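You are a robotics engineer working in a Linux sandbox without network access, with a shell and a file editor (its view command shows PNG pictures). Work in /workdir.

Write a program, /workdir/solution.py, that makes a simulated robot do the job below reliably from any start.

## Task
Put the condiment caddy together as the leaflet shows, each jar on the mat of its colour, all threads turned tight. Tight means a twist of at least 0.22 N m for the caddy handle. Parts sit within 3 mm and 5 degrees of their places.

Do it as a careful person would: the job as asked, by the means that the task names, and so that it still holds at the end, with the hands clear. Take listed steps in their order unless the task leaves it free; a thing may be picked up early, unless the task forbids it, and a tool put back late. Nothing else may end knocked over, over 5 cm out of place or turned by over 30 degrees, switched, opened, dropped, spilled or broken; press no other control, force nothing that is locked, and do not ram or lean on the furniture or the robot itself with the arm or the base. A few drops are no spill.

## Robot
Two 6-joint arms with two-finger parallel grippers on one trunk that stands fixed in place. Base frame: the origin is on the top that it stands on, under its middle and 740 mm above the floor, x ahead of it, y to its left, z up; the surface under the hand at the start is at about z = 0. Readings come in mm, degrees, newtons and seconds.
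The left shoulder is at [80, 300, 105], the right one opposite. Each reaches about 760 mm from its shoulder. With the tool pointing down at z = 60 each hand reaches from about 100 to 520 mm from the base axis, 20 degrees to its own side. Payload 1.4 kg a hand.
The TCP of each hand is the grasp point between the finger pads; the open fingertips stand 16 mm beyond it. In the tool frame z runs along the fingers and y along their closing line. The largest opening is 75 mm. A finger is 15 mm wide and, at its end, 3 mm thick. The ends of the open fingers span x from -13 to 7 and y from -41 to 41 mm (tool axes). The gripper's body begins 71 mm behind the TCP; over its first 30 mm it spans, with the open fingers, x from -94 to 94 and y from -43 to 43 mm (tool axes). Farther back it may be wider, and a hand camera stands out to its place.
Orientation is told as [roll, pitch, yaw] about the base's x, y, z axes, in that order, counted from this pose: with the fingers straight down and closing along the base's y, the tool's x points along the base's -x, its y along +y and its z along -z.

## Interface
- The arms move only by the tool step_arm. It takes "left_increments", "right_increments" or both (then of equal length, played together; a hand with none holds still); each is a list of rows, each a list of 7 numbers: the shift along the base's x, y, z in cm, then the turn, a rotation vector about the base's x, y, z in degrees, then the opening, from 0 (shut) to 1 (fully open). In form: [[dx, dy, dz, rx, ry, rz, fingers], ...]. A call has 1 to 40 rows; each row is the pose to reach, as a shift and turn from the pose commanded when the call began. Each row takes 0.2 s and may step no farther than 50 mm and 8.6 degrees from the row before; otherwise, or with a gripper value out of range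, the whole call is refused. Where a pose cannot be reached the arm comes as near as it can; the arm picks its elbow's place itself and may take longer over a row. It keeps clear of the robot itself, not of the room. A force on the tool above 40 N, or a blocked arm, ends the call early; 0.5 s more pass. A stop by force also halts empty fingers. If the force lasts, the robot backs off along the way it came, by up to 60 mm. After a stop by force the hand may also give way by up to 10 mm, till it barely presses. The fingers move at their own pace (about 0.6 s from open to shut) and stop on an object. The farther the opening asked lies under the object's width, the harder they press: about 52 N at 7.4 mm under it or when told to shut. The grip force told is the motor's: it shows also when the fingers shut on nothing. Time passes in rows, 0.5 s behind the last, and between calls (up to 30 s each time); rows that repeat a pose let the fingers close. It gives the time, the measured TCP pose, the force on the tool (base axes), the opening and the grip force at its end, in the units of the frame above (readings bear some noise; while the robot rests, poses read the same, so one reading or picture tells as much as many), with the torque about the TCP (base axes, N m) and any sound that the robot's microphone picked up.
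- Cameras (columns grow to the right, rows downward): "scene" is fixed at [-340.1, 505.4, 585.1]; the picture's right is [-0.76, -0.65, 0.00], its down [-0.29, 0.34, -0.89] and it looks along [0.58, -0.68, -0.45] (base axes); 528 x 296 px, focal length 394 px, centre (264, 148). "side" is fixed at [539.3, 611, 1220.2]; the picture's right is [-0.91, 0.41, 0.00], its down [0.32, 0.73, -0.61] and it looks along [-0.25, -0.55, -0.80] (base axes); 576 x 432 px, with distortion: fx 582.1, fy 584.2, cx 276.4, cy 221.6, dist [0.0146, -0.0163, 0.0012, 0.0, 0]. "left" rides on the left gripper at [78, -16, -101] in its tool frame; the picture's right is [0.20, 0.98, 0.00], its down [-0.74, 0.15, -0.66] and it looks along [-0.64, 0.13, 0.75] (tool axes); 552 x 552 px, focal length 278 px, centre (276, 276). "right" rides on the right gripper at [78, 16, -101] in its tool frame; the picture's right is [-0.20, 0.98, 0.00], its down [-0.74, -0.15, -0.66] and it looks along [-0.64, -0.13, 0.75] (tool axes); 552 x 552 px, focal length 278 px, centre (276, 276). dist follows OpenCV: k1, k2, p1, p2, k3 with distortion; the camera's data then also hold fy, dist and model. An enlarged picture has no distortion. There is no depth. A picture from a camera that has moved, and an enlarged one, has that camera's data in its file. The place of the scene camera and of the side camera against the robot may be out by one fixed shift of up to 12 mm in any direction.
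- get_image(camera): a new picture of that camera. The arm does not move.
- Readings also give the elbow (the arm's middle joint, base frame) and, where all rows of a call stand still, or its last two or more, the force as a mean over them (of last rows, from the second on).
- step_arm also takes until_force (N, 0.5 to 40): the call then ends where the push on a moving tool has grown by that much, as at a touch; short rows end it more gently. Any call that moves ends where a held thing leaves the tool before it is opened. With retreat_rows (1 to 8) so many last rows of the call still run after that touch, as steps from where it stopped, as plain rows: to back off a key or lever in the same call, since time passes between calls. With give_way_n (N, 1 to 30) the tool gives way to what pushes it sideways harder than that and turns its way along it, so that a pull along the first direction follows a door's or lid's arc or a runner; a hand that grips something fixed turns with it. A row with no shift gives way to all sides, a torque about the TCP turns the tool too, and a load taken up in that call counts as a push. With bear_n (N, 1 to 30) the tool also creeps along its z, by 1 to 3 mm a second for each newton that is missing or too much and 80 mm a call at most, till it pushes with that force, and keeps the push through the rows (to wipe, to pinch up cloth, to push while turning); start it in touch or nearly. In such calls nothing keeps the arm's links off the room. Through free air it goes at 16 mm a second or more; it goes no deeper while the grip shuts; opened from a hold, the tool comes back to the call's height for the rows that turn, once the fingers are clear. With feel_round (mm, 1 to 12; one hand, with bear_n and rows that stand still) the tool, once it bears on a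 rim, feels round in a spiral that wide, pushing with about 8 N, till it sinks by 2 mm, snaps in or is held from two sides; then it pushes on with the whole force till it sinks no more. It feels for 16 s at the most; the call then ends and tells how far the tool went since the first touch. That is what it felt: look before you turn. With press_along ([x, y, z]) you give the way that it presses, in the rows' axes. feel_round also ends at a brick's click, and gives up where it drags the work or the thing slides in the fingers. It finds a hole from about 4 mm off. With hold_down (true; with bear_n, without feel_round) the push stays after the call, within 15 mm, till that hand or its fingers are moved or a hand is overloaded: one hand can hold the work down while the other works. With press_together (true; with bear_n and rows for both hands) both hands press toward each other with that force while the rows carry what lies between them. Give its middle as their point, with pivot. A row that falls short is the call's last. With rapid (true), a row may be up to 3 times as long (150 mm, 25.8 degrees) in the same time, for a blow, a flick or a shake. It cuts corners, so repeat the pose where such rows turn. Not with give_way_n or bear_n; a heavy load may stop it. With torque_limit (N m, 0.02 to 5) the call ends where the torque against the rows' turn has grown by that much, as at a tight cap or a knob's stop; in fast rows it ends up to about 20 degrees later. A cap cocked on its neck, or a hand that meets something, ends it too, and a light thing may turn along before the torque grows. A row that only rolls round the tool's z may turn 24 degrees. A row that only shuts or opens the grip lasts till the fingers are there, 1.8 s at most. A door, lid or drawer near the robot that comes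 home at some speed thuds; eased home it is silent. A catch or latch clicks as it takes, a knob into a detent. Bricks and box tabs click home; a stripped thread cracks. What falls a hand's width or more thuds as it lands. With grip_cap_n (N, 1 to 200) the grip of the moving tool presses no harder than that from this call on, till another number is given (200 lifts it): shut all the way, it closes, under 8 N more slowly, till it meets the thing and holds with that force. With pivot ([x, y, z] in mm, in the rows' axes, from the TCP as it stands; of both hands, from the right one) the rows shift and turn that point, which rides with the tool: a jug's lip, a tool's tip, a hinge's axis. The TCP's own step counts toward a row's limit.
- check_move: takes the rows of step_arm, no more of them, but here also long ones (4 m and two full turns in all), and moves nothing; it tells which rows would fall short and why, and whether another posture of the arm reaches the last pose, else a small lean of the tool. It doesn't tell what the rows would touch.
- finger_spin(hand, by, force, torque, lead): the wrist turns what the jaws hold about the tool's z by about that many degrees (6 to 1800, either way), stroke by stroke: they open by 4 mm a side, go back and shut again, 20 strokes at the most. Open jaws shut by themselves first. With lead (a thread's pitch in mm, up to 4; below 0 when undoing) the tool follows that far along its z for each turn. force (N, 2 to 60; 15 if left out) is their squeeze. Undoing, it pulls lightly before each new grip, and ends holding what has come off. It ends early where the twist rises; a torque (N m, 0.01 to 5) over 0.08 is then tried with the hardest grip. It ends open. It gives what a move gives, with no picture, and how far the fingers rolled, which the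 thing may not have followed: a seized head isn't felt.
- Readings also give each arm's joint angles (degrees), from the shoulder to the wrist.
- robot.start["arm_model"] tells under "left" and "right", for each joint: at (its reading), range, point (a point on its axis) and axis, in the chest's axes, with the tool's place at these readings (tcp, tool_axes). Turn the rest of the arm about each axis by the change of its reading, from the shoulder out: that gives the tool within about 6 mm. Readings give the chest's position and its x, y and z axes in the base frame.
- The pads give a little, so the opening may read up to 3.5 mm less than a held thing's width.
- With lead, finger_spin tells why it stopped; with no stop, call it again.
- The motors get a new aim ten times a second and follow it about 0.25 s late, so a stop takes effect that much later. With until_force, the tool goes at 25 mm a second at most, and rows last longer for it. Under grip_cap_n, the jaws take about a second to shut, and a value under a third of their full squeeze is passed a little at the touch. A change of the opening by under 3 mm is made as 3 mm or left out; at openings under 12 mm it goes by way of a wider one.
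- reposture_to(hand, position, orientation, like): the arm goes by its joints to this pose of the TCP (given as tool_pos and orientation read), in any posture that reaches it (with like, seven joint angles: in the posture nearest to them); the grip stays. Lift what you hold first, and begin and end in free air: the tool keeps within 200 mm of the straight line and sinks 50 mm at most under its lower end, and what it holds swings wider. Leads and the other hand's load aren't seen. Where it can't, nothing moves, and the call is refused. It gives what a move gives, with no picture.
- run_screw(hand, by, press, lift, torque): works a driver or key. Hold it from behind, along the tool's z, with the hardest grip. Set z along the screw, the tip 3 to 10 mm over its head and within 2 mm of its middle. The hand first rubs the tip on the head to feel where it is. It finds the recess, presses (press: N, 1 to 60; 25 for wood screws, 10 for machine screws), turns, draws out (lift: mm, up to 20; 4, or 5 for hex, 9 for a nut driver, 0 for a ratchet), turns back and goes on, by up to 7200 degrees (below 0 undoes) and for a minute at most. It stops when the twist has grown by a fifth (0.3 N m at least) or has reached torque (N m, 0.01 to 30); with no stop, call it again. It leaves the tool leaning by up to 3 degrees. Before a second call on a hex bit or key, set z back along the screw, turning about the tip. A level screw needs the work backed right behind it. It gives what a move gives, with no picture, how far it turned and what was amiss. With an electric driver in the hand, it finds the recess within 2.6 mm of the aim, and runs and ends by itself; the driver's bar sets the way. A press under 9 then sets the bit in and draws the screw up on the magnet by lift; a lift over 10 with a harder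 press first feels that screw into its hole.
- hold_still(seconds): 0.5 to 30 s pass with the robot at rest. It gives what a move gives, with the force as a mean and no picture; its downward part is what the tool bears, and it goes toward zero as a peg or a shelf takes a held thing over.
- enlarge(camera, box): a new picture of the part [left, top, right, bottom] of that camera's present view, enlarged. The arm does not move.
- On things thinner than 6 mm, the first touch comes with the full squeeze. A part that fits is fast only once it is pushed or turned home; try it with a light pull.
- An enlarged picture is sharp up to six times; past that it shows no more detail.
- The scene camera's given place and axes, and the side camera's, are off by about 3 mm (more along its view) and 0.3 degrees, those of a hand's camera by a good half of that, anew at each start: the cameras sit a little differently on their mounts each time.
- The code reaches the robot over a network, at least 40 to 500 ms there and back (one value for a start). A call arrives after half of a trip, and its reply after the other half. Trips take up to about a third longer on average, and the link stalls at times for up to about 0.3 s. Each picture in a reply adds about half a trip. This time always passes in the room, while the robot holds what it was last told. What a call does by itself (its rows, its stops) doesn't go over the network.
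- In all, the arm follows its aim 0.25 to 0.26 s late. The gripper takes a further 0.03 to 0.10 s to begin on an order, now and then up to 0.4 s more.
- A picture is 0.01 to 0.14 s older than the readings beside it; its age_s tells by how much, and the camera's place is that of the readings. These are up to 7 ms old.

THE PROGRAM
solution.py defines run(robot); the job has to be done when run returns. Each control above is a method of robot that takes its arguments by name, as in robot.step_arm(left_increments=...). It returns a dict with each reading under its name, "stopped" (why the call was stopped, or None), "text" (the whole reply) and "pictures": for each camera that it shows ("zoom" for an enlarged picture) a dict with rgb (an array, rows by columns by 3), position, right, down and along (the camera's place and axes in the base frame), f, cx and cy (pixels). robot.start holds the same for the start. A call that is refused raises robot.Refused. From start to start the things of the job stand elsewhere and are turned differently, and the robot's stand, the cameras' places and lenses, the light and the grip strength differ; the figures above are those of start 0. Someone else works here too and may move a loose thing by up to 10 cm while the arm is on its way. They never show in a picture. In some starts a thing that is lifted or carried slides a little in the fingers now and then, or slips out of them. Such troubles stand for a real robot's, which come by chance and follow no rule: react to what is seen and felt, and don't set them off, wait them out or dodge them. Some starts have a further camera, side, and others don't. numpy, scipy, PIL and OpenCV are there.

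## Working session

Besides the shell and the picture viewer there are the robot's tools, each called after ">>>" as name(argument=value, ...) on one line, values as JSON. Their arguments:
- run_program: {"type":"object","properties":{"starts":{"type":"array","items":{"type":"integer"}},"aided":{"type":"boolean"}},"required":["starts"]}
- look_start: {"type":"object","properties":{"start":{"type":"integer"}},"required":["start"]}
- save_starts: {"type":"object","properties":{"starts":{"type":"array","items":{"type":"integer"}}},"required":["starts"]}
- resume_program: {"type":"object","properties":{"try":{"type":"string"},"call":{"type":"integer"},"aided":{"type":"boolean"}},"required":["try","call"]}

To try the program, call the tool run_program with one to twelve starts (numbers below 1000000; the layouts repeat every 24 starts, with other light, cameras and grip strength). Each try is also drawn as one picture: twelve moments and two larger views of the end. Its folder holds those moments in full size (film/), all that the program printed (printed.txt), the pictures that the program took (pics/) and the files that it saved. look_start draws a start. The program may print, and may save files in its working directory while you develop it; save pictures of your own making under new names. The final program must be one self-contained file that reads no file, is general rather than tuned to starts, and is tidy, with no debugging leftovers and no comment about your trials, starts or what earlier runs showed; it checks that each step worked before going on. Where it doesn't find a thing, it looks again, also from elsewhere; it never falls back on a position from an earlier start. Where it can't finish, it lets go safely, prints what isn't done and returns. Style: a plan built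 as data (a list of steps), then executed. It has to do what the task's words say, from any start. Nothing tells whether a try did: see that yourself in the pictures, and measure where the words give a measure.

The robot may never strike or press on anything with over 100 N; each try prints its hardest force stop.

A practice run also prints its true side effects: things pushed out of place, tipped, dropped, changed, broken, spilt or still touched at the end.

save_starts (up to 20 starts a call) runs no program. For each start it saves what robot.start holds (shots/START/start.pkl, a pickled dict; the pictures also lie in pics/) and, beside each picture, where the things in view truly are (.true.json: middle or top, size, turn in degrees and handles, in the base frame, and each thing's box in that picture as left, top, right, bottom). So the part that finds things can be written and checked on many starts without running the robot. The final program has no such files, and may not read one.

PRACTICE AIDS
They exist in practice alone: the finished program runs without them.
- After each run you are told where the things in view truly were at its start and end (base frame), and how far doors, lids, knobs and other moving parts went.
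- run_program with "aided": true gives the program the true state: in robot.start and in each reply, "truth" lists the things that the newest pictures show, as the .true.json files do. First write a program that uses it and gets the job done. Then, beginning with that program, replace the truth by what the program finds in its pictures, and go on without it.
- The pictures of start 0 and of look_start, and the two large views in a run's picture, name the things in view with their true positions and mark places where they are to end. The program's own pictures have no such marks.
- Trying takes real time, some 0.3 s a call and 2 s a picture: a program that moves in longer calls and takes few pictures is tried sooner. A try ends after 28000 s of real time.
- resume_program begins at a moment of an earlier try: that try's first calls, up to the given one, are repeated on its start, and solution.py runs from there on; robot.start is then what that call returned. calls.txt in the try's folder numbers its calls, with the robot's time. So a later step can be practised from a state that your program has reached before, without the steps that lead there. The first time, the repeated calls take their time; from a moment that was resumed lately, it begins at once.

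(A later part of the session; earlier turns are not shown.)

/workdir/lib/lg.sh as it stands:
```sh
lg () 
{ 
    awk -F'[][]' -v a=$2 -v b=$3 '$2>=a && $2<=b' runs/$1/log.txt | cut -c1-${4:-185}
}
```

>>> run_program(starts=[0,4,5,6,8,9,10,11], aided=true)

```text
start 0: the program ran to its end; ended at 1036 s after 580 calls; force stops 0; side effects: none; picture: runs/025_start0/film.png
truly, at the start (base frame, mm): caddy base middle [318.0, -266.0, 42.0], turned 1.0 degrees; ring plate middle [491.0, 63.0, 12.0], turned -71.0 degrees; brass pillar middle [187.0, -257.0, 22.0], turned -134.0 degrees; condiment spoon middle [404.0, -420.0, 69.0], turned -90.0 degrees; chilli flake jar middle [110.0, -533.0, 35.0], turned 102.0 degrees; jar lid middle [369.0, -741.0, 15.0], turned 48.0 degrees; brass pillar middle [241.0, -418.0, 22.0], turned 95.0 degrees; condiment spoon middle [404.0, -462.0, 69.0], turned -90.0 degrees; sugar jar middle [168.0, 82.0, 35.0], turned -160.0 degrees; jar lid middle [207.0, 249.0, 15.0], turned 147.0 degrees; brass pillar middle [313.0, -404.0, 22.0], turned -60.0 degrees; condiment spoon middle [404.0, -504.0, 69.0], turned -90.0 degrees; fish sauce jar middle [257.0, -71.0, 35.0], turned -120.0 degrees; jar lid middle [269.0, 87.0, 15.0], turned -106.0 degrees; brass pillar middle [381.0, -667.0, 22.0], turned 85.0 degrees; condiment spoon middle [404.0, -546.0, 69.0], turned -90.0 degrees
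truly, at the end (base frame, mm): caddy base middle [318.0, -267.0, 42.0], turned 1.0 degrees; ring plate middle [317.0, -266.0, 59.0], turned -89.0 degrees; brass pillar middle [319.0, -348.0, 35.0], turned -134.0 degrees; condiment spoon middle [399.0, -183.0, 72.0], turned 2.0 degrees; chilli flake jar middle [274.0, -311.0, 57.0], turned 177.0 degrees; jar lid middle [361.0, -223.0, 100.0], turned 94.0 degrees; brass pillar middle [399.0, -265.0, 35.0], turned 129.0 degrees; condiment spoon middle [235.0, -187.0, 72.0], turned 12.0 degrees; sugar jar middle [362.0, -311.0, 57.0], turned 126.0 degrees; jar lid middle [274.0, -312.0, 100.0], turned 73.0 degrees; brass pillar middle [236.0, -269.0, 35.0], turned -60.0 degrees; condiment spoon middle [401.0, -347.0, 72.0], turned 1.0 degrees; fish sauce jar middle [361.0, -222.0, 57.0], turned -150.0 degrees; jar lid middle [271.0, -223.0, 100.0], turned -146.0 degrees; brass pillar middle [316.0, -184.0, 35.0], turned 176.0 degrees; condiment spoon middle [237.0, -350.0, 72.0], turned 1.0 degrees
lid on the brown jar: the lid is off its seat; looking again
handle: the right arm cannot reach a pose on its way; looking again
The caddy is put together.
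[580] END real 1354 calls 1151 cpu 140 sim 1036

start 4: the program ran to its end; ended at 1154 s after 557 calls; force stops 0; side effects: none; picture: runs/025_start4/film.png
truly, at the start (base frame, mm): caddy base middle [339.0, -117.0, 42.0], turned -84.0 degrees; ring plate middle [461.0, 188.0, 12.0], turned 18.0 degrees; brass pillar middle [488.0, -460.0, 22.0], turned -119.0 degrees; condiment spoon middle [407.0, -324.0, 69.0], turned -93.0 degrees; chilli flake jar middle [232.0, -304.0, 35.0], turned 38.0 degrees; jar lid middle [294.0, -577.0, 15.0], turned 65.0 degrees; brass pillar middle [364.0, -583.0, 22.0], turned 37.0 degrees; condiment spoon middle [405.0, -366.0, 69.0], turned -93.0 degrees; sugar jar middle [230.0, 78.0, 35.0], turned -177.0 degrees; jar lid middle [167.0, 179.0, 15.0], turned 143.0 degrees; brass pillar middle [464.0, -514.0, 22.0], turned 154.0 degrees; condiment spoon middle [402.0, -408.0, 69.0], turned -93.0 degrees; fish sauce jar middle [238.0, 402.0, 35.0], turned -160.0 degrees; jar lid middle [292.0, 265.0, 15.0], turned -5.0 degrees; brass pillar middle [186.0, -217.0, 22.0], turned 90.0 degrees; condiment spoon middle [400.0, -450.0, 69.0], turned -93.0 degrees
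truly, at the end (base frame, mm): caddy base middle [359.0, -55.0, 42.0], turned -87.0 degrees; ring plate middle [358.0, -56.0, 59.0], turned 3.0 degrees; brass pillar middle [354.0, 27.0, 35.0], turned 5.0 degrees; condiment spoon middle [281.0, -143.0, 72.0], turned -88.0 degrees; chilli flake jar middle [311.0, -14.0, 57.0], turned 116.0 degrees; jar lid middle [312.0, -15.0, 100.0], turned 158.0 degrees; brass pillar middle [364.0, -138.0, 35.0], turned 114.0 degrees; condiment spoon middle [273.0, 21.0, 72.0], turned -87.0 degrees; sugar jar middle [317.0, -102.0, 57.0], turned 141.0 degrees; jar lid middle [400.0, -9.0, 100.0], turned 102.0 degrees; brass pillar middle [440.0, -51.0, 35.0], turned -173.0 degrees; condiment spoon middle [438.0, 28.0, 72.0], turned -87.0 degrees; fish sauce jar middle [404.0, -98.0, 57.0], turned 98.0 degrees; jar lid middle [317.0, -103.0, 100.0], turned -47.0 degrees; brass pillar middle [276.0, -60.0, 35.0], turned 124.0 degrees; condiment spoon middle [445.0, -133.0, 72.0], turned -86.0 degrees
pillar 1: the base is not where it should be; looking again
The caddy is put together.
[557] END real 1362 calls 1155 cpu 138 sim 1154

start 5: the program ran to its end; ended at 954 s after 512 calls; force stops 0; side effects: none; picture: runs/025_start5/film.png
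truly, at the start (base frame, mm): caddy base middle [301.0, -276.0, 42.0], turned -87.0 degrees; ring plate middle [449.0, 111.0, 12.0], turned 82.0 degrees; brass pillar middle [469.0, -688.0, 22.0], turned -81.0 degrees; condiment spoon middle [406.0, -437.0, 69.0], turned -71.0 degrees; chilli flake jar middle [203.0, -761.0, 35.0], turned -120.0 degrees; jar lid middle [369.0, -740.0, 15.0], turned -53.0 degrees; brass pillar middle [337.0, -476.0, 22.0], turned -153.0 degrees; condiment spoon middle [420.0, -477.0, 69.0], turned -71.0 degrees; sugar jar middle [355.0, -100.0, 35.0], turned -34.0 degrees; jar lid middle [134.0, 218.0, 15.0], turned -81.0 degrees; brass pillar middle [306.0, -550.0, 22.0], turned -126.0 degrees; condiment spoon middle [434.0, -516.0, 69.0], turned -71.0 degrees; fish sauce jar middle [114.0, 38.0, 35.0], turned -103.0 degrees; jar lid middle [228.0, 7.0, 15.0], turned 15.0 degrees; brass pillar middle [178.0, -620.0, 22.0], turned -116.0 degrees; condiment spoon middle [448.0, -556.0, 69.0], turned -71.0 degrees
truly, at the end (base frame, mm): caddy base middle [301.0, -276.0, 42.0], turned -87.0 degrees; ring plate middle [301.0, -277.0, 59.0], turned 3.0 degrees; brass pillar middle [219.0, -280.0, 35.0], turned -63.0 degrees; condiment spoon middle [388.0, -353.0, 72.0], turned -86.0 degrees; chilli flake jar middle [254.0, -235.0, 57.0], turned -27.0 degrees; jar lid middle [255.0, -235.0, 100.0], turned 26.0 degrees; brass pillar middle [297.0, -195.0, 35.0], turned -150.0 degrees; condiment spoon middle [380.0, -190.0, 72.0], turned -86.0 degrees; sugar jar middle [259.0, -324.0, 57.0], turned -76.0 degrees; jar lid middle [259.0, -323.0, 100.0], turned -138.0 degrees; brass pillar middle [306.0, -358.0, 35.0], turned -93.0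 degrees; condiment spoon middle [216.0, -199.0, 72.0], turned -87.0 degrees; fish sauce jar middle [347.0, -319.0, 57.0], turned -175.0 degrees; jar lid middle [342.0, -231.0, 100.0], turned -27.0 degrees; brass pillar middle [383.0, -272.0, 35.0], turned -38.0 degrees; condiment spoon middle [225.0, -363.0, 72.0], turned -86.0 degrees
The caddy is put together.
[512] END real 1183 calls 1001 cpu 119 sim 954

start 6: the program ran to its end; ended at 1025 s after 568 calls; force stops 0; side effects: none; picture: runs/025_start6/film.png
truly, at the start (base frame, mm): caddy base middle [330.0, 273.0, 42.0], turned -82.0 degrees; ring plate middle [528.0, 576.0, 12.0], turned 145.0 degrees; brass pillar middle [265.0, 33.0, 22.0], turned -2.0 degrees; condiment spoon middle [440.0, 67.0, 69.0], turned -90.0 degrees; chilli flake jar middle [74.0, 96.0, 35.0], turned -99.0 degrees; jar lid middle [237.0, -296.0, 15.0], turned 144.0 degrees; brass pillar middle [338.0, -239.0, 22.0], turned -29.0 degrees; condiment spoon middle [440.0, 25.0, 69.0], turned -90.0 degrees; sugar jar middle [344.0, 537.0, 35.0], turned 155.0 degrees; jar lid middle [281.0, 440.0, 15.0], turned -9.0 degrees; brass pillar middle [170.0, -182.0, 22.0], turned -56.0 degrees; condiment spoon middle [440.0, -17.0, 69.0], turned -90.0 degrees; fish sauce jar middle [224.0, 670.0, 35.0], turned -25.0 degrees; jar lid middle [139.0, 455.0, 15.0], turned -59.0 degrees; brass pillar middle [440.0, -162.0, 22.0], turned 114.0 degrees; condiment spoon middle [440.0, -59.0, 69.0], turned -90.0 degrees
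truly, at the end (base frame, mm): caddy base middle [330.0, 273.0, 42.0], turned -82.0 degrees; ring plate middle [330.0, 272.0, 59.0], turned 97.0 degrees; brass pillar middle [340.0, 192.0, 35.0], turned 21.0 degrees; condiment spoon middle [423.0, 202.0, 72.0], turned -83.0 degrees; chilli flake jar middle [280.0, 310.0, 57.0], turned -46.0 degrees; jar lid middle [291.0, 223.0, 100.0], turned -133.0 degrees; brass pillar middle [248.0, 262.0, 35.0], turned 53.0 degrees; condiment spoon middle [259.0, 181.0, 72.0], turned -83.0 degrees; sugar jar middle [292.0, 223.0, 57.0], turned 88.0 degrees; jar lid middle [367.0, 322.0, 100.0], turned -32.0 degrees; brass pillar middle [411.0, 284.0, 35.0], turned 11.0 degrees; condiment spoon middle [400.0, 366.0, 72.0], turned -82.0 degrees; fish sauce jar middle [379.0, 234.0, 57.0], turned -92.0 degrees; jar lid middle [280.0, 309.0, 100.0], turned -126.0 degrees; brass pillar middle [319.0, 355.0, 35.0], turned 138.0 degrees; condiment spoon middle [238.0, 343.0, 72.0], turned -82.0 degrees
spoon 4: the left arm cannot reach a pose on its way; looking again
The caddy is put together.
[568] END real 1260 calls 1066 cpu 136 sim 1025

start 8: the program ran to its end; ended at 1397 s after 616 calls; force stops 0; side effects: none; picture: runs/025_start8/film.png
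truly, at the start (base frame, mm): caddy base middle [315.0, -115.0, 42.0], turned -2.0 degrees; ring plate middle [315.0, 133.0, 12.0], turned 73.0 degrees; brass pillar middle [488.0, -251.0, 22.0], turned 76.0 degrees; condiment spoon middle [396.0, -265.0, 69.0], turned -87.0 degrees; chilli flake jar middle [234.0, -269.0, 35.0], turned 18.0 degrees; jar lid middle [186.0, -631.0, 15.0], turned 100.0 degrees; brass pillar middle [302.0, -418.0, 9.0], turned 92.0 degrees; condiment spoon middle [399.0, -307.0, 69.0], turned -87.0 degrees; sugar jar middle [106.0, 3.0, 35.0], turned 92.0 degrees; jar lid middle [307.0, 402.0, 15.0], turned -152.0 degrees; brass pillar middle [224.0, -465.0, 22.0], turned 52.0 degrees; condiment spoon middle [401.0, -349.0, 69.0], turned -87.0 degrees; fish sauce jar middle [48.0, 117.0, 35.0], turned -110.0 degrees; jar lid middle [224.0, 327.0, 15.0], turned -16.0 degrees; brass pillar middle [492.0, -495.0, 22.0], turned 151.0 degrees; condiment spoon middle [403.0, -391.0, 69.0], turned -87.0 degrees
truly, at the end (base frame, mm): caddy base middle [315.0, -115.0, 42.0], turned -2.0 degrees; ring plate middle [315.0, -115.0, 60.0], turned 87.0 degrees; brass pillar middle [311.0, -197.0, 35.0], turned 14.0 degrees; condiment spoon middle [397.0, -265.0, 69.0], turned -87.0 degrees; chilli flake jar middle [288.0, -318.0, 26.0], turned -44.0 degrees; jar lid middle [186.0, -631.0, 15.0], turned 100.0 degrees; brass pillar middle [232.0, -112.0, 35.0], turned -150.0 degrees; condiment spoon middle [399.0, -307.0, 69.0], turned -87.0 degrees; sugar jar middle [106.0, 3.0, 35.0], turned 92.0 degrees; jar lid middle [307.0, 402.0, 15.0], turned -152.0 degrees; brass pillar middle [396.0, -118.0, 35.0], turned 126.0 degrees; condiment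 spoon middle [401.0, -349.0, 69.0], turned -87.0 degrees; fish sauce jar middle [360.0, -74.0, 57.0], turned -96.0 degrees; jar lid middle [224.0, 327.0, 15.0], turned -16.0 degrees; brass pillar middle [318.0, -33.0, 35.0], turned -165.0 degrees; condiment spoon middle [404.0, -391.0, 69.0], turned -87.0 degrees
[226] NOTE stopped in row 6 (right hand): the held thing left the tool; the commanded pose is now the measured one ['stopped in row 6 (right hand): the held thing left the tool; the commanded pose is now the measured one']
red jar: the right arm was stopped: stopped in row 6 (right hand): the held thing left the tool; the commanded pose is now the measured one; looking again
red jar: the red jar is not where it should be; looking again
[260] NOTE stopped in row 6 (right hand): the held thing left the tool; the commanded pose is now the measured one ['stopped in row 6 (right hand): the held thing left the tool; the commanded pose is now the measured one']
red jar: the right arm was stopped: stopped in row 6 (right hand): the held thing left the tool; the commanded pose is now the measured one; looking again
red jar: no red jar is seen; looking again
red jar: no red jar is seen; looking again
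red jar: no red jar is seen; looking again
red jar: no red jar is seen; looking again
red jar: no red jar is seen; looking again
red jar: no red jar is seen; looking again
red jar: no red jar is seen; looking again
Giving up: red jar has been tried too often.  Not done: red jar, white jar, lid on the green jar, lid on the brown jar, lid on the red jar, lid on the white jar, spoon 1, spoon 2, spoon 3, spoon 4, handle
[616] END real 1407 calls 1104 cpu 236 sim 1397

start 9: the program ran to its end; ended at 963 s after 464 calls; force stops 0; side effects: none; picture: runs/025_start9/film.png
truly, at the start (base frame, mm): caddy base middle [234.0, 221.0, 42.0], turned 1.0 degrees; ring plate middle [522.0, 470.0, 12.0], turned 177.0 degrees; brass pillar middle [313.0, -45.0, 22.0], turned -169.0 degrees; condiment spoon middle [404.0, -20.0, 69.0], turned -90.0 degrees; chilli flake jar middle [315.0, 45.0, 35.0], turned 87.0 degrees; jar lid middle [107.0, -163.0, 15.0], turned 177.0 degrees; brass pillar middle [246.0, 62.0, 22.0], turned 166.0 degrees; condiment spoon middle [404.0, -62.0, 69.0], turned -90.0 degrees; sugar jar middle [464.0, 164.0, 35.0], turned 99.0 degrees; jar lid middle [270.0, 531.0, 15.0], turned 176.0 degrees; brass pillar middle [206.0, -201.0, 22.0], turned -23.0 degrees; condiment spoon middle [404.0, -104.0, 69.0], turned -90.0 degrees; fish sauce jar middle [321.0, 419.0, 35.0], turned 70.0 degrees; jar lid middle [84.0, 565.0, 15.0], turned -16.0 degrees; brass pillar middle [467.0, -26.0, 22.0], turned 71.0 degrees; condiment spoon middle [404.0, -146.0, 69.0], turned -90.0 degrees
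truly, at the end (base frame, mm): caddy base middle [234.0, 221.0, 42.0], turned 1.0 degrees; ring plate middle [233.0, 221.0, 60.0], turned 91.0 degrees; brass pillar middle [232.0, 304.0, 35.0], turned 162.0 degrees; condiment spoon middle [314.0, 305.0, 72.0], turned 1.0 degrees; chilli flake jar middle [190.0, 177.0, 57.0], turned 133.0 degrees; jar lid middle [190.0, 177.0, 100.0], turned -167.0 degrees; brass pillar middle [152.0, 220.0, 35.0], turned 167.0 degrees; condiment spoon middle [152.0, 139.0, 72.0], turned 0.0 degrees; sugar jar middle [277.0, 179.0, 57.0], turned 85.0 degrees; jar lid middle [188.0, 266.0, 100.0], turned 117.0 degrees; brass pillar middle [316.0, 223.0, 35.0], turned 38.0 degrees; condiment spoon middle [151.0, 302.0, 72.0], turned 3.0 degrees; fish sauce jar middle [277.0, 267.0, 57.0], turned 26.0 degrees; jar lid middle [276.0, 267.0, 100.0], turned -120.0 degrees; brass pillar middle [236.0, 140.0, 35.0], turned 117.0 degrees; condiment spoon middle [318.0, 141.0, 72.0], turned 1.0 degrees
pillar 2: the pillar is not where it should be; looking again
handle: the right arm finds no clear way; looking again
handle: the right arm finds no clear way; looking again
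handle: the right arm finds no clear way; looking again
handle: the right arm finds no clear way; looking again
handle: the right arm finds no clear way; looking again
handle: the right arm finds no clear way; looking again
handle: the right arm finds no clear way; looking again
handle: the right arm finds no clear way; looking again
handle: the right arm finds no clear way; looking again
Giving up: handle has been tried too often.  Not done: handle
[464] END real 1100 calls 891 cpu 142 sim 963

start 10: the program ran to its end; ended at 1047 s after 501 calls; force stops 0; side effects: none; picture: runs/025_start10/film.png
truly, at the start (base frame, mm): caddy base middle [342.0, -190.0, 42.0], turned -86.0 degrees; ring plate middle [443.0, 170.0, 12.0], turned -163.0 degrees; brass pillar middle [253.0, -659.0, 22.0], turned -76.0 degrees; condiment spoon middle [404.0, -420.0, 69.0], turned -90.0 degrees; chilli flake jar middle [238.0, -561.0, 35.0], turned -47.0 degrees; jar lid middle [499.0, -673.0, 15.0], turned -61.0 degrees; brass pillar middle [447.0, -461.0, 22.0], turned 115.0 degrees; condiment spoon middle [404.0, -462.0, 69.0], turned -90.0 degrees; sugar jar middle [150.0, 45.0, 35.0], turned 97.0 degrees; jar lid middle [144.0, 210.0, 15.0], turned -122.0 degrees; brass pillar middle [322.0, -532.0, 22.0], turned -126.0 degrees; condiment spoon middle [404.0, -504.0, 69.0], turned -90.0 degrees; fish sauce jar middle [76.0, -115.0, 35.0], turned 177.0 degrees; jar lid middle [160.0, -40.0, 15.0], turned 112.0 degrees; brass pillar middle [342.0, -641.0, 22.0], turned -27.0 degrees; condiment spoon middle [404.0, -546.0, 69.0], turned -90.0 degrees
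truly, at the end (base frame, mm): caddy base middle [342.0, -190.0, 42.0], turned -86.0 degrees; ring plate middle [341.0, -190.0, 59.0], turned -176.0 degrees; brass pillar middle [348.0, -271.0, 35.0], turned -12.0 degrees; condiment spoon middle [418.0, -103.0, 72.0], turned -87.0 degrees; chilli flake jar middle [293.0, -150.0, 57.0], turned 47.0 degrees; jar lid middle [300.0, -237.0, 100.0], turned 33.0 degrees; brass pillar middle [424.0, -184.0, 35.0], turned 133.0 degrees; condiment spoon middle [254.0, -114.0, 72.0], turned -87.0 degrees; sugar jar middle [300.0, -236.0, 57.0], turned 41.0 degrees; jar lid middle [293.0, -149.0, 100.0], turned -149.0 degrees; brass pillar middle [336.0, -108.0, 35.0], turned -93.0 degrees; condiment spoon middle [428.0, -266.0, 72.0], turned -87.0 degrees; fish sauce jar middle [389.0, -231.0, 57.0], turned 150.0 degrees; jar lid middle [388.0, -232.0, 100.0], turned 56.0 degrees; brass pillar middle [259.0, -195.0, 35.0], turned 97.0 degrees; condiment spoon middle [265.0, -278.0, 72.0], turned -86.0 degrees
The caddy is put together.
[501] END real 1260 calls 1079 cpu 112 sim 1046

start 11: the program ran to its end; ended at 1364 s after 674 calls; force stops 0; side effects: none; picture: runs/025_start11/film.png
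truly, at the start (base frame, mm): caddy base middle [249.0, -273.0, 42.0], turned 84.0 degrees; ring plate middle [414.0, 120.0, 12.0], turned -92.0 degrees; brass pillar middle [164.0, -414.0, 22.0], turned 76.0 degrees; condiment spoon middle [379.0, -453.0, 69.0], turned -84.0 degrees; chilli flake jar middle [467.0, -508.0, 35.0], turned -94.0 degrees; jar lid middle [460.0, -414.0, 15.0], turned -90.0 degrees; brass pillar middle [407.0, -353.0, 22.0], turned 134.0 degrees; condiment spoon middle [384.0, -494.0, 69.0], turned -84.0 degrees; sugar jar middle [436.0, -143.0, 35.0], turned -128.0 degrees; jar lid middle [146.0, 84.0, 15.0], turned 47.0 degrees; brass pillar middle [285.0, -644.0, 22.0], turned -159.0 degrees; condiment spoon middle [388.0, -536.0, 69.0], turned -84.0 degrees; fish sauce jar middle [177.0, 194.0, 35.0], turned -12.0 degrees; jar lid middle [236.0, -60.0, 15.0], turned 150.0 degrees; brass pillar middle [449.0, -644.0, 22.0], turned 5.0 degrees; condiment spoon middle [392.0, -578.0, 69.0], turned -84.0 degrees
truly, at the end (base frame, mm): caddy base middle [249.0, -273.0, 42.0], turned 84.0 degrees; ring plate middle [250.0, -273.0, 60.0], turned -95.0 degrees; brass pillar middle [168.0, -265.0, 35.0], turned 130.0 degrees; condiment spoon middle [379.0, -452.0, 69.0], turned -84.0 degrees; chilli flake jar middle [289.0, -321.0, 57.0], turned -39.0 degrees; jar lid middle [299.0, -234.0, 100.0], turned 9.0 degrees; brass pillar middle [258.0, -191.0, 35.0], turned 174.0 degrees; condiment spoon middle [173.0, -285.0, 62.0], turned -85.0 degrees; sugar jar middle [298.0, -234.0, 57.0], turned -134.0 degrees; jar lid middle [202.0, -314.0, 100.0], turned -35.0 degrees; brass pillar middle [331.0, -281.0, 35.0], turned -90.0 degrees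; condiment spoon middle [388.0, -536.0, 69.0], turned -84.0 degrees; fish sauce jar middle [210.0, -226.0, 57.0], turned -77.0 degrees; jar lid middle [211.0, -225.0, 100.0], turned 116.0 degrees; brass pillar middle [241.0, -354.0, 35.0], turned -16.0 degrees; condiment spoon middle [392.0, -578.0, 69.0], turned -84.0 degrees
[366] NOTE stopped in row 19 (right hand): the held thing left the tool; the commanded pose is now the measured one ['stopped in row 19 (right hand): the held thing left the tool; the commanded pose is now the measured one']
spoon 1: the right arm was stopped: stopped in row 19 (right hand): the held thing left the tool; the commanded pose is now the measured one; looking again
spoon 1: no hand can bring a spoon to its place; looking again
spoon 1: no hand can bring a spoon to its place; looking again
spoon 1: no hand can bring a spoon to its place; looking again
spoon 1: no hand can bring a spoon to its place; looking again
spoon 1: no hand can bring a spoon to its place; looking again
spoon 1: no hand can bring a spoon to its place; looking again
spoon 1: no hand can bring a spoon to its place; looking again
spoon 1: no hand can bring a spoon to its place; looking again
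spoon 1: no hand can bring a spoon to its place; looking again
Giving up: spoon 1 has been tried too often.  Not done: spoon 1, spoon 2, spoon 3, spoon 4, handle
[674] END real 1555 calls 1190 cpu 295 sim 1364
```

```bash
cd /workdir && . lib/lg.sh; lg 025_start8 215 275 200; grep -n "TROUBLE\|TRUTHMOVE" runs/025_start8/log.txt | head -40
```

```text
[215]     r 2 rows  at [359.8 -73.4  79.5] miss [-0.2 -0.1 -0.2  0.1 -0.2  0. ] F [2.9 2.2 0.8] T [ 2. -3. -2.] w65.0 
[216]     r 7 rows  at [361.3 -73.6 143.5] miss [ 1.5 -0.2  4.   0.4 -0.8  0.2] F [-1.7 -2.1 -2.1] T [ 8. -8. -1.] w65.0 
[217]   fit#60 ring plate  q0.84 moved [-0.7  0.  -0.7 -0.   0.1  0.1] at [ 314.4 -115.5   49.5] err [-0.6  0.5  0.9] tilt 0 yaw 0
[217]   fit#61 brown jar  q0.75 moved [-1.5 -0.2 -0.2  0.   0.  -0. ] at [359.4 -74.1  22.5] err [-0.5  1.   0.5] tilt 0
[217] SNAP red jar t=476
[217] CARRY red jar r 2.5 [ 234. -269.] [177. -10.  -0.  -0.] [253. -21.  -0.  -0.] 
[218]     r 9 rows  at [ 232.8 -273.3  118.6] miss [-1.2 -4.5 -0.6 -0.3  1.  -0.1] F [1.3 0.7 1.3] T [-1.  3. -1.] w65.0 
[219]   fit#62 red jar  q0.69 moved [ 0.6 -0.5 -0.3 -0.  -0.   0. ] at [ 234.6 -269.4    1.9] err [ 0.6 -0.4  1.9] tilt 0
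[220]     r 5 rows  at [ 234.  -267.2   88.9] miss [-0.5  2.2 -0.   0.5 -0.3 -0.1] F [2.1 1.1 1.5] T [-2.  3. -1.] w65.0 
[221]     r 8 rows {'until_force': 12.0} at [ 234.9 -269.    60.2] miss [ 0.4  0.4 -0.8  0.  -0.1  0.1] F [ 0.4 -1.1  0.7] T [0. 4. 0.] w65.0 
[222]   fit#63 red jar  q0.65 moved [ 0.6  0.1 -0.8  0.  -0.1  0. ] at [ 235.3 -269.3    1.2] err [ 1.3 -0.3  1.2] tilt 0
[223]     r 2 rows  at [ 234.7 -269.    59.5] miss [-0.2 -0.1 -0.7  0.   0.3 -0. ] F [-0.2 -0.4  0.7] T [ 0. -2.  1.] w51.0 
[224]     r 6 rows  at [ 234.5 -269.7   85.1] miss [-0.1 -0.6 -2.3 -0.1  0.4 -0. ] F [ 1.   0.9 -2.1] T [-3. -7. -7.] w51.0 
[225]   fit#64 red jar held q0.70 moved [ 0.1  0.1 -0.8 -0.1 -0.5  0. ] at [ 235.3 -269.8   26. ] err [ 1.3 -0.8  1. ] tilt 0 | STEADY [-0.  0. -0. -0.  0.  0.] err [ 0.8 -0.7  1.8] tilt 0
[226] NOTE stopped in row 6 (right hand): the held thing left the tool; the commanded pose is now the measured one ['stopped in row 6 (right hand): the held thing left the tool; the commanded pose is 
[226] TROUBLE the right arm was stopped: stopped in row 6 (right hand): the held thing left the tool; the commanded pose is now the measured one
[227]     r 5 rows  at [ 253.1 -236.2  212.1] miss [ 0.7 -0.2  0.8 -0.2  0.3  0. ] F [ 0.6 -0.7 -1.3] T [ 0. -4.  2.] w0.0 
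[228]     r 12 rows  at [ 262.2 -235.2  199.6] miss [-0.9 -1.5 -0.4  0.   0.4 -0.3] F [-0.6  1.2 -0.7] T [-4. -3. -3.] w0.0 
[230]     r 10 rows  at [ 263.4 -232.5  219.7] miss [ 0.3  1.1 -0.2  0.7 -0.7  0.2] F [ 0.8 -2.6 -1.2] T [2. 0. 2.] w0.0 
[232]     r 10 rows  at [ 261.8 -234.4  198.3] miss [-1.3 -0.7 -1.6 -0.7  1.1  0.1] F [-1.9 -1.2 -3.6] T [-6. -4.  6.] w0.0 
[234]     r 14 rows  at [ 239.5 -245.8  152. ] miss [ 1.6 -0.1  2.1  0.5 -0.7 -0.4] F [ 0.2  1.4 -1.1] T [ 0. -2. -5.] w0.0 
[236]     r 12 rows  at [ 237.1 -245.2  149.6] miss [-0.8  0.6 -0.4  0.5  0.3  0.7] F [-1.2 -1.1 -0.5] T [5. 1. 4.] w0.0 
[237] confirm red jar [ 238.2 -246.3    1.6] True
[237] stock 3 views; missing []
[237]     rack [ 379.  -355.8   -0. ] -86 0 
[237]     spoon [ 398.  -264.5    7.9] -86 0 err [ 2.   0.5 -0.8] tilt 0 yaw 1
[237]     spoon [ 407.3 -390.9    8.1] -86 0 err [ 4.2  0.4 -0.7] tilt 0 yaw 1
[237]     spoon [ 400.1 -306.6    7.8] -86 0 err [ 1.4  0.3 -0.9] tilt 0 yaw 1
[237]     spoon [ 402.7 -348.     8. ] -86 0 err [ 1.6  1.4 -0.8] tilt 0 yaw 1
[237]     handle [ 592.3 -478.4   10.8] -130 87 
[237]     lid [305.2 405.4   1.1] 0 0 err [-1.8  3.4  1.1] tilt 0
[237]     lid [221.1 331.5   0.7] 0 0 err [-2.9  4.5  0.7] tilt 0
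[237]     lid [ 202.4 -541.9    0.9] 0 0 err ?
[237]     lid [ 189.8 -632.8    1.3] 0 0 err [ 3.8 -1.8  1.3] tilt 0
[237]     white jar [105.    4.3   1.2] 0 0 err [-1.   1.3  1.2] tilt 0
[237]     red jar [ 238.2 -246.3    1.6] 0 0 err [ 1.2 -0.2  1.6] tilt 0
[237] CARRY red jar r 3.6 [ 238. -246.] [186.  74.  10.  -0.] [252.   8.  10.  -0.] 
[238] TRUTHMOVE chilli flake jar [ 174. -287.   35.] 0
[238]     r 17 rows  at [ 238.5 -246.1  119.2] miss [ 0.5  1.4 -0.4  0.7 -0.3 -0.4] F [0.2 0.4 1.1] T [-4.  0. -5.] w65.0 
[239]   fit#65 red jar  q0.02 moved [ 0.5 -0.8 -0.   0.  -0.   0. ] at [ 238.7 -247.1    1.6] err ?
[239] TROUBLE the red jar is not where it should be
[240]     r 5 rows  at [ 238.4 -246.7  159.6] miss [ 0.  -0.5  0.4 -0.1  0.1  0.4] F [-0.4  0.2 -1.6] T [5. 0. 0.] w65.0 
[241]     r 5 rows  at [ 237.6 -247.   200.1] miss [-0.4 -0.7  0.1 -0.1 -0.2 -0.3] F [1.2 0.  1.9] T [-1.  3.  6.] w0.0 
[243]     r 10 rows  at [ 239.4 -245.4  220.3] miss [ 1.3  0.9  0.3 -0.2 -0.5  0.3] F [-0.6  0.3 -1.7] T [2. 0. 3.] w0.0 
[245]     r 10 rows  at [ 236.6 -246.6  198.8] miss [-1.5 -0.3 -1.1  0.1  0.8 -0.2] F [ 0.5 -0.6  0.2] T [-1. -2.  4.] w0.0 
[247]     r 14 rows  at [ 176.9 -288.5  150.4] miss [ 1.8 -0.7  0.4 -0.2 -1.  -0.6] F [ 0.8 -0.2  1.4] T [ 4.  4. -3.] w0.0 
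[249]     r 13 rows  at [ 174.3 -287.9  151.4] miss [-0.9 -0.1  1.4 -0.2  0.   0.8] F [1.2 0.8 2.9] T [1. 4. 1.] w0.0 
[250] confirm red jar [ 175.  -287.6    2.4] True
[250] stock 3 views; missing []
[250]     rack [ 379.  -356.     0.1] -86 0 
[250]     spoon [ 398.  -264.8    8. ] -86 0 err [ 1.8  0.5 -0.8] tilt 0 yaw 1
[250]     spoon [ 407.3 -390.9    8.2] -86 1 err [ 4.   0.6 -0.6] tilt 0 yaw 1
[250]     spoon [ 400.3 -306.6    7.9] -86 0 err [ 1.5  0.3 -0.8] tilt 0 yaw 1
[250]     spoon [ 402.7 -348.1    8.1] -86 0 err [ 1.6  1.  -0.6] tilt 0 yaw 1
[250]     handle [ 594.1 -478.9   10.9] -130 87 
[250]     lid [306.  406.8   1.1] 0 0 err [-1.   4.8  1.1] tilt 0
[250]     lid [222.1 330.8   0.7] 0 0 err [-1.9  3.8  0.7] tilt 0
[250]     lid [ 202.5 -542.4    0.9] 0 0 err ?
[250]     lid [ 189.8 -634.     1.3] 0 0 err [ 3.8 -3.   1.2] tilt 0
[250]     white jar [105.6   4.8   1.2] 0 0 err [-0.4  1.8  1.2] tilt 0
[250]     red jar [ 175.  -287.6    2.4] 0 0 err [ 1.  -0.5  2.4] tilt 0
[250] CARRY red jar r 3.1 [ 175. -288.] [116. -51.   0.  -0.] [253.  38.  -0.   0.] 
[251]     r 5 rows  at [ 176.  -288.5  118.6] miss [ 1.1 -1.1 -0.8 -0.5 -0.4  0.1] F [0.4 1.3 1.1] T [-7.  1.  1.] w65.0 
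[252]   fit#66 red jar  q0.65 moved [ 0.7  0.7 -0.4 -0.  -0.   0. ] at [ 175.6 -286.8    2. ] err [1.7 0.2 2. ] tilt 0
[253]     r 4 rows  at [ 175.8 -286.    88.4] miss [ 0.2  0.7 -0.6  0.1  0.1 -0.5] F [ 0.6 -0.6  0.6] T [-4.  4.  1.] w65.0 
[254]     r 8 rows {'until_force': 12.0} at [ 175.5 -286.1   62.1] miss [-0.1  0.6  1.1  0.1 -0.1 -0.1] F [-0.5 -1.4  1.2] T [ 0.  5. -3.] w65.0 
[255]   fit#67 red jar  q0.66 moved [ 0.8 -0.4 -0.7 -0.   0.   0. ] at [ 176.4 -287.3    1.3] err [ 2.5 -0.2  1.3] tilt 0
[256]     r 2 rows  at [ 176.1 -287.1   60.1] miss [-0.3 -0.  -0.3 -0.   0.1 -0.1] F [-0.5  0.4  0. ] T [ 4. -2. -2.] w65.0 
[257]     r 2 rows  at [ 176.3 -287.3   59.3] miss [ 0.2 -0.2 -0.8  0.   0.3  0.2] F [-0.1  0.8  1.4] T [-1. -4. -1.] w50.7 
[258]     r 6 rows  at [ 176.3 -287.7   84.6] miss [ 0.1 -0.5 -2.7 -0.1  0.2 -0. ] F [ 0.2  0.8 -2.5] T [ 3. -1. -2.] w50.7 
[259]   fit#68 red jar held q0.65 moved [ 0.1  0.3 -1.1 -0.  -0.6  0. ] at [ 176.7 -288.3   25.5] err [ 1.7 -1.   0.5] tilt 0 | STEADY [ 0.3  0.4 -0.   0.1 -0.1  0. ] err [ 1.3 -0.6  1.6] tilt 0
[260] TRUTHMOVE chilli flake jar [ 261. -287.   26.] 90
[260] NOTE stopped in row 6 (right hand): the held thing left the tool; the commanded pose is now the measured one ['stopped in row 6 (right hand): the held thing left the tool; the commanded pose is 
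[260] TROUBLE the right arm was stopped: stopped in row 6 (right hand): the held thing left the tool; the commanded pose is now the measured one
[261] TRUTHMOVE chilli flake jar [ 288. -318.   26.] 90
[261]     r 6 rows  at [ 184.8 -282.1  202. ] miss [ 0.4 -0.2 -0.3  0.1  0.4 -0. ] F [-0.5 -0.2 -1. ] T [ 4.  2. -1.] w0.0 
[262]     r 16 rows  at [ 204.  -283.6  200.7] miss [-1.7 -0.8  0.7  0.9  0.8 -0.1] F [ 0.6  0.7 -0.6] T [ 1. -4. -5.] w0.0 
[264]     r 10 rows  at [ 207.7 -281.   219.6] miss [ 1.9  1.8 -0.3  0.4 -0.1  0.7] F [ 0.1 -0.1 -1.4] T [-1. -1.  2.] w0.0 
[266]     r 10 rows  at [ 203.8 -283.9  201.1] miss [-1.9 -1.   1.2 -0.1  0.2 -0.5] F [ 1.1 -1.3  1.4] T [ 1. -4. 10.] w0.0 
[268]     r 21 rows  at [ 270.3 -156.8  198.9] miss [ 1.2  0.6 -1.1  0.3 -0.3 -0.2] F [-0.8  0.2 -0.4] T [ 1.  1. -2.] w0.0 
[270]     r 10 rows  at [ 268.1 -156.3  220.5] miss [-0.9  1.1  0.5  0.3 -0.   0.1] F [-0.4 -0.7 -0.7] T [0. 1. 4.] w0.0 
[272]     r 10 rows  at [ 268.1 -158.1  198.4] miss [-0.9 -0.7 -1.6 -0.5  0.6  0.2] F [-0.3 -1.  -0.5] T [3. 0. 2.] w0.0 
[273] stock 6 views; missing ['red jar']
[273]     rack [ 379.3 -356.1   -0.1] -86 0 
[273]     spoon [ 397.9 -264.4    7.7] -86 0 err [ 0.8  0.9 -1. ] tilt 0 yaw 1
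[273]     spoon [ 407.4 -391.4    8.2] -86 0 err [ 3.1 -0.1 -0.6] tilt 0 yaw 1
[273]     spoon [ 400.  -306.2    7.8] -86 0 err [ 1.   0.7 -0.9] tilt 0 yaw 1
[273]     spoon [ 402.7 -348.     8.2] -86 0 err [ 2.   0.9 -0.6] tilt 0 yaw 1
[273]     handle [ 592.1 -478.9   11. ] -130 87 
[273]     lid [305.3 407.9   1.1] 0 0 err [-1.7  5.9  1.1] tilt 0
[273]     lid [220.1 331.6   0.8] 0 0 err [-3.9  4.6  0.8] tilt 0
[273]     lid [ 202.7 -541.9    0.9] 0 0 err ?
[273]     lid [ 190.  -633.5    1.2] 0 0 err [ 4.  -2.5  1.2] tilt 0
[273]     white jar [104.7   1.7   2.2] 0 0 err [-1.3 -1.3  2.2] tilt 0
[274]     r 14 rows  at [ 173.6 -549.9  240.4] miss [ 1.5 -2.2  1.6 -0.6 -0.2  0.1] F [-1.1  1.9 -4. ] T [-6.  0. -6.] w0.0 
[275]     l 24 rows  at [ 19.4 -70.4 269.5] miss [-3.5  1.6  1.8  0.1  0.1  0.1] F [ 2.8 -3.7  3.6] T [ 2.  4. -8.] w0.0 
38:[98] TRUTHMOVE brass pillar [ 397. -119.   67.] 1
65:[118] TRUTHMOVE brass pillar [317. -35.  67.] 0
89:[135] TRUTHMOVE brass pillar [ 315. -199.   70.] 1
113:[152] TRUTHMOVE brass pillar [ 233. -113.   71.] 4
139:[171] TRUTHMOVE ring plate [ 315. -113.  123.] 0
188:[208] TRUTHMOVE fish sauce jar [360. -73. 114.] 1
214:[226] TROUBLE the right arm was stopped: stopped in row 6 (right hand): the held thing left the tool; the commanded pose is now the measured one
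236:[238] TRUTHMOVE chilli flake jar [ 174. -287.   35.] 0
239:[239] TROUBLE the red jar is not where it should be
270:[260] TRUTHMOVE chilli flake jar [ 261. -287.   26.] 90
272:[260] TROUBLE the right arm was stopped: stopped in row 6 (right hand): the held thing left the tool; the commanded pose is now the measured one
273:[261] TRUTHMOVE chilli flake jar [ 288. -318.   26.] 90
327:[315] TROUBLE no red jar is seen
377:[363] TROUBLE no red jar is seen
427:[411] TROUBLE no red jar is seen
477:[459] TROUBLE no red jar is seen
536:[519] TROUBLE no red jar is seen
586:[567] TROUBLE no red jar is seen
636:[615] TROUBLE no red jar is seen
637:[615] TROUBLE red jar has been tried too often
```

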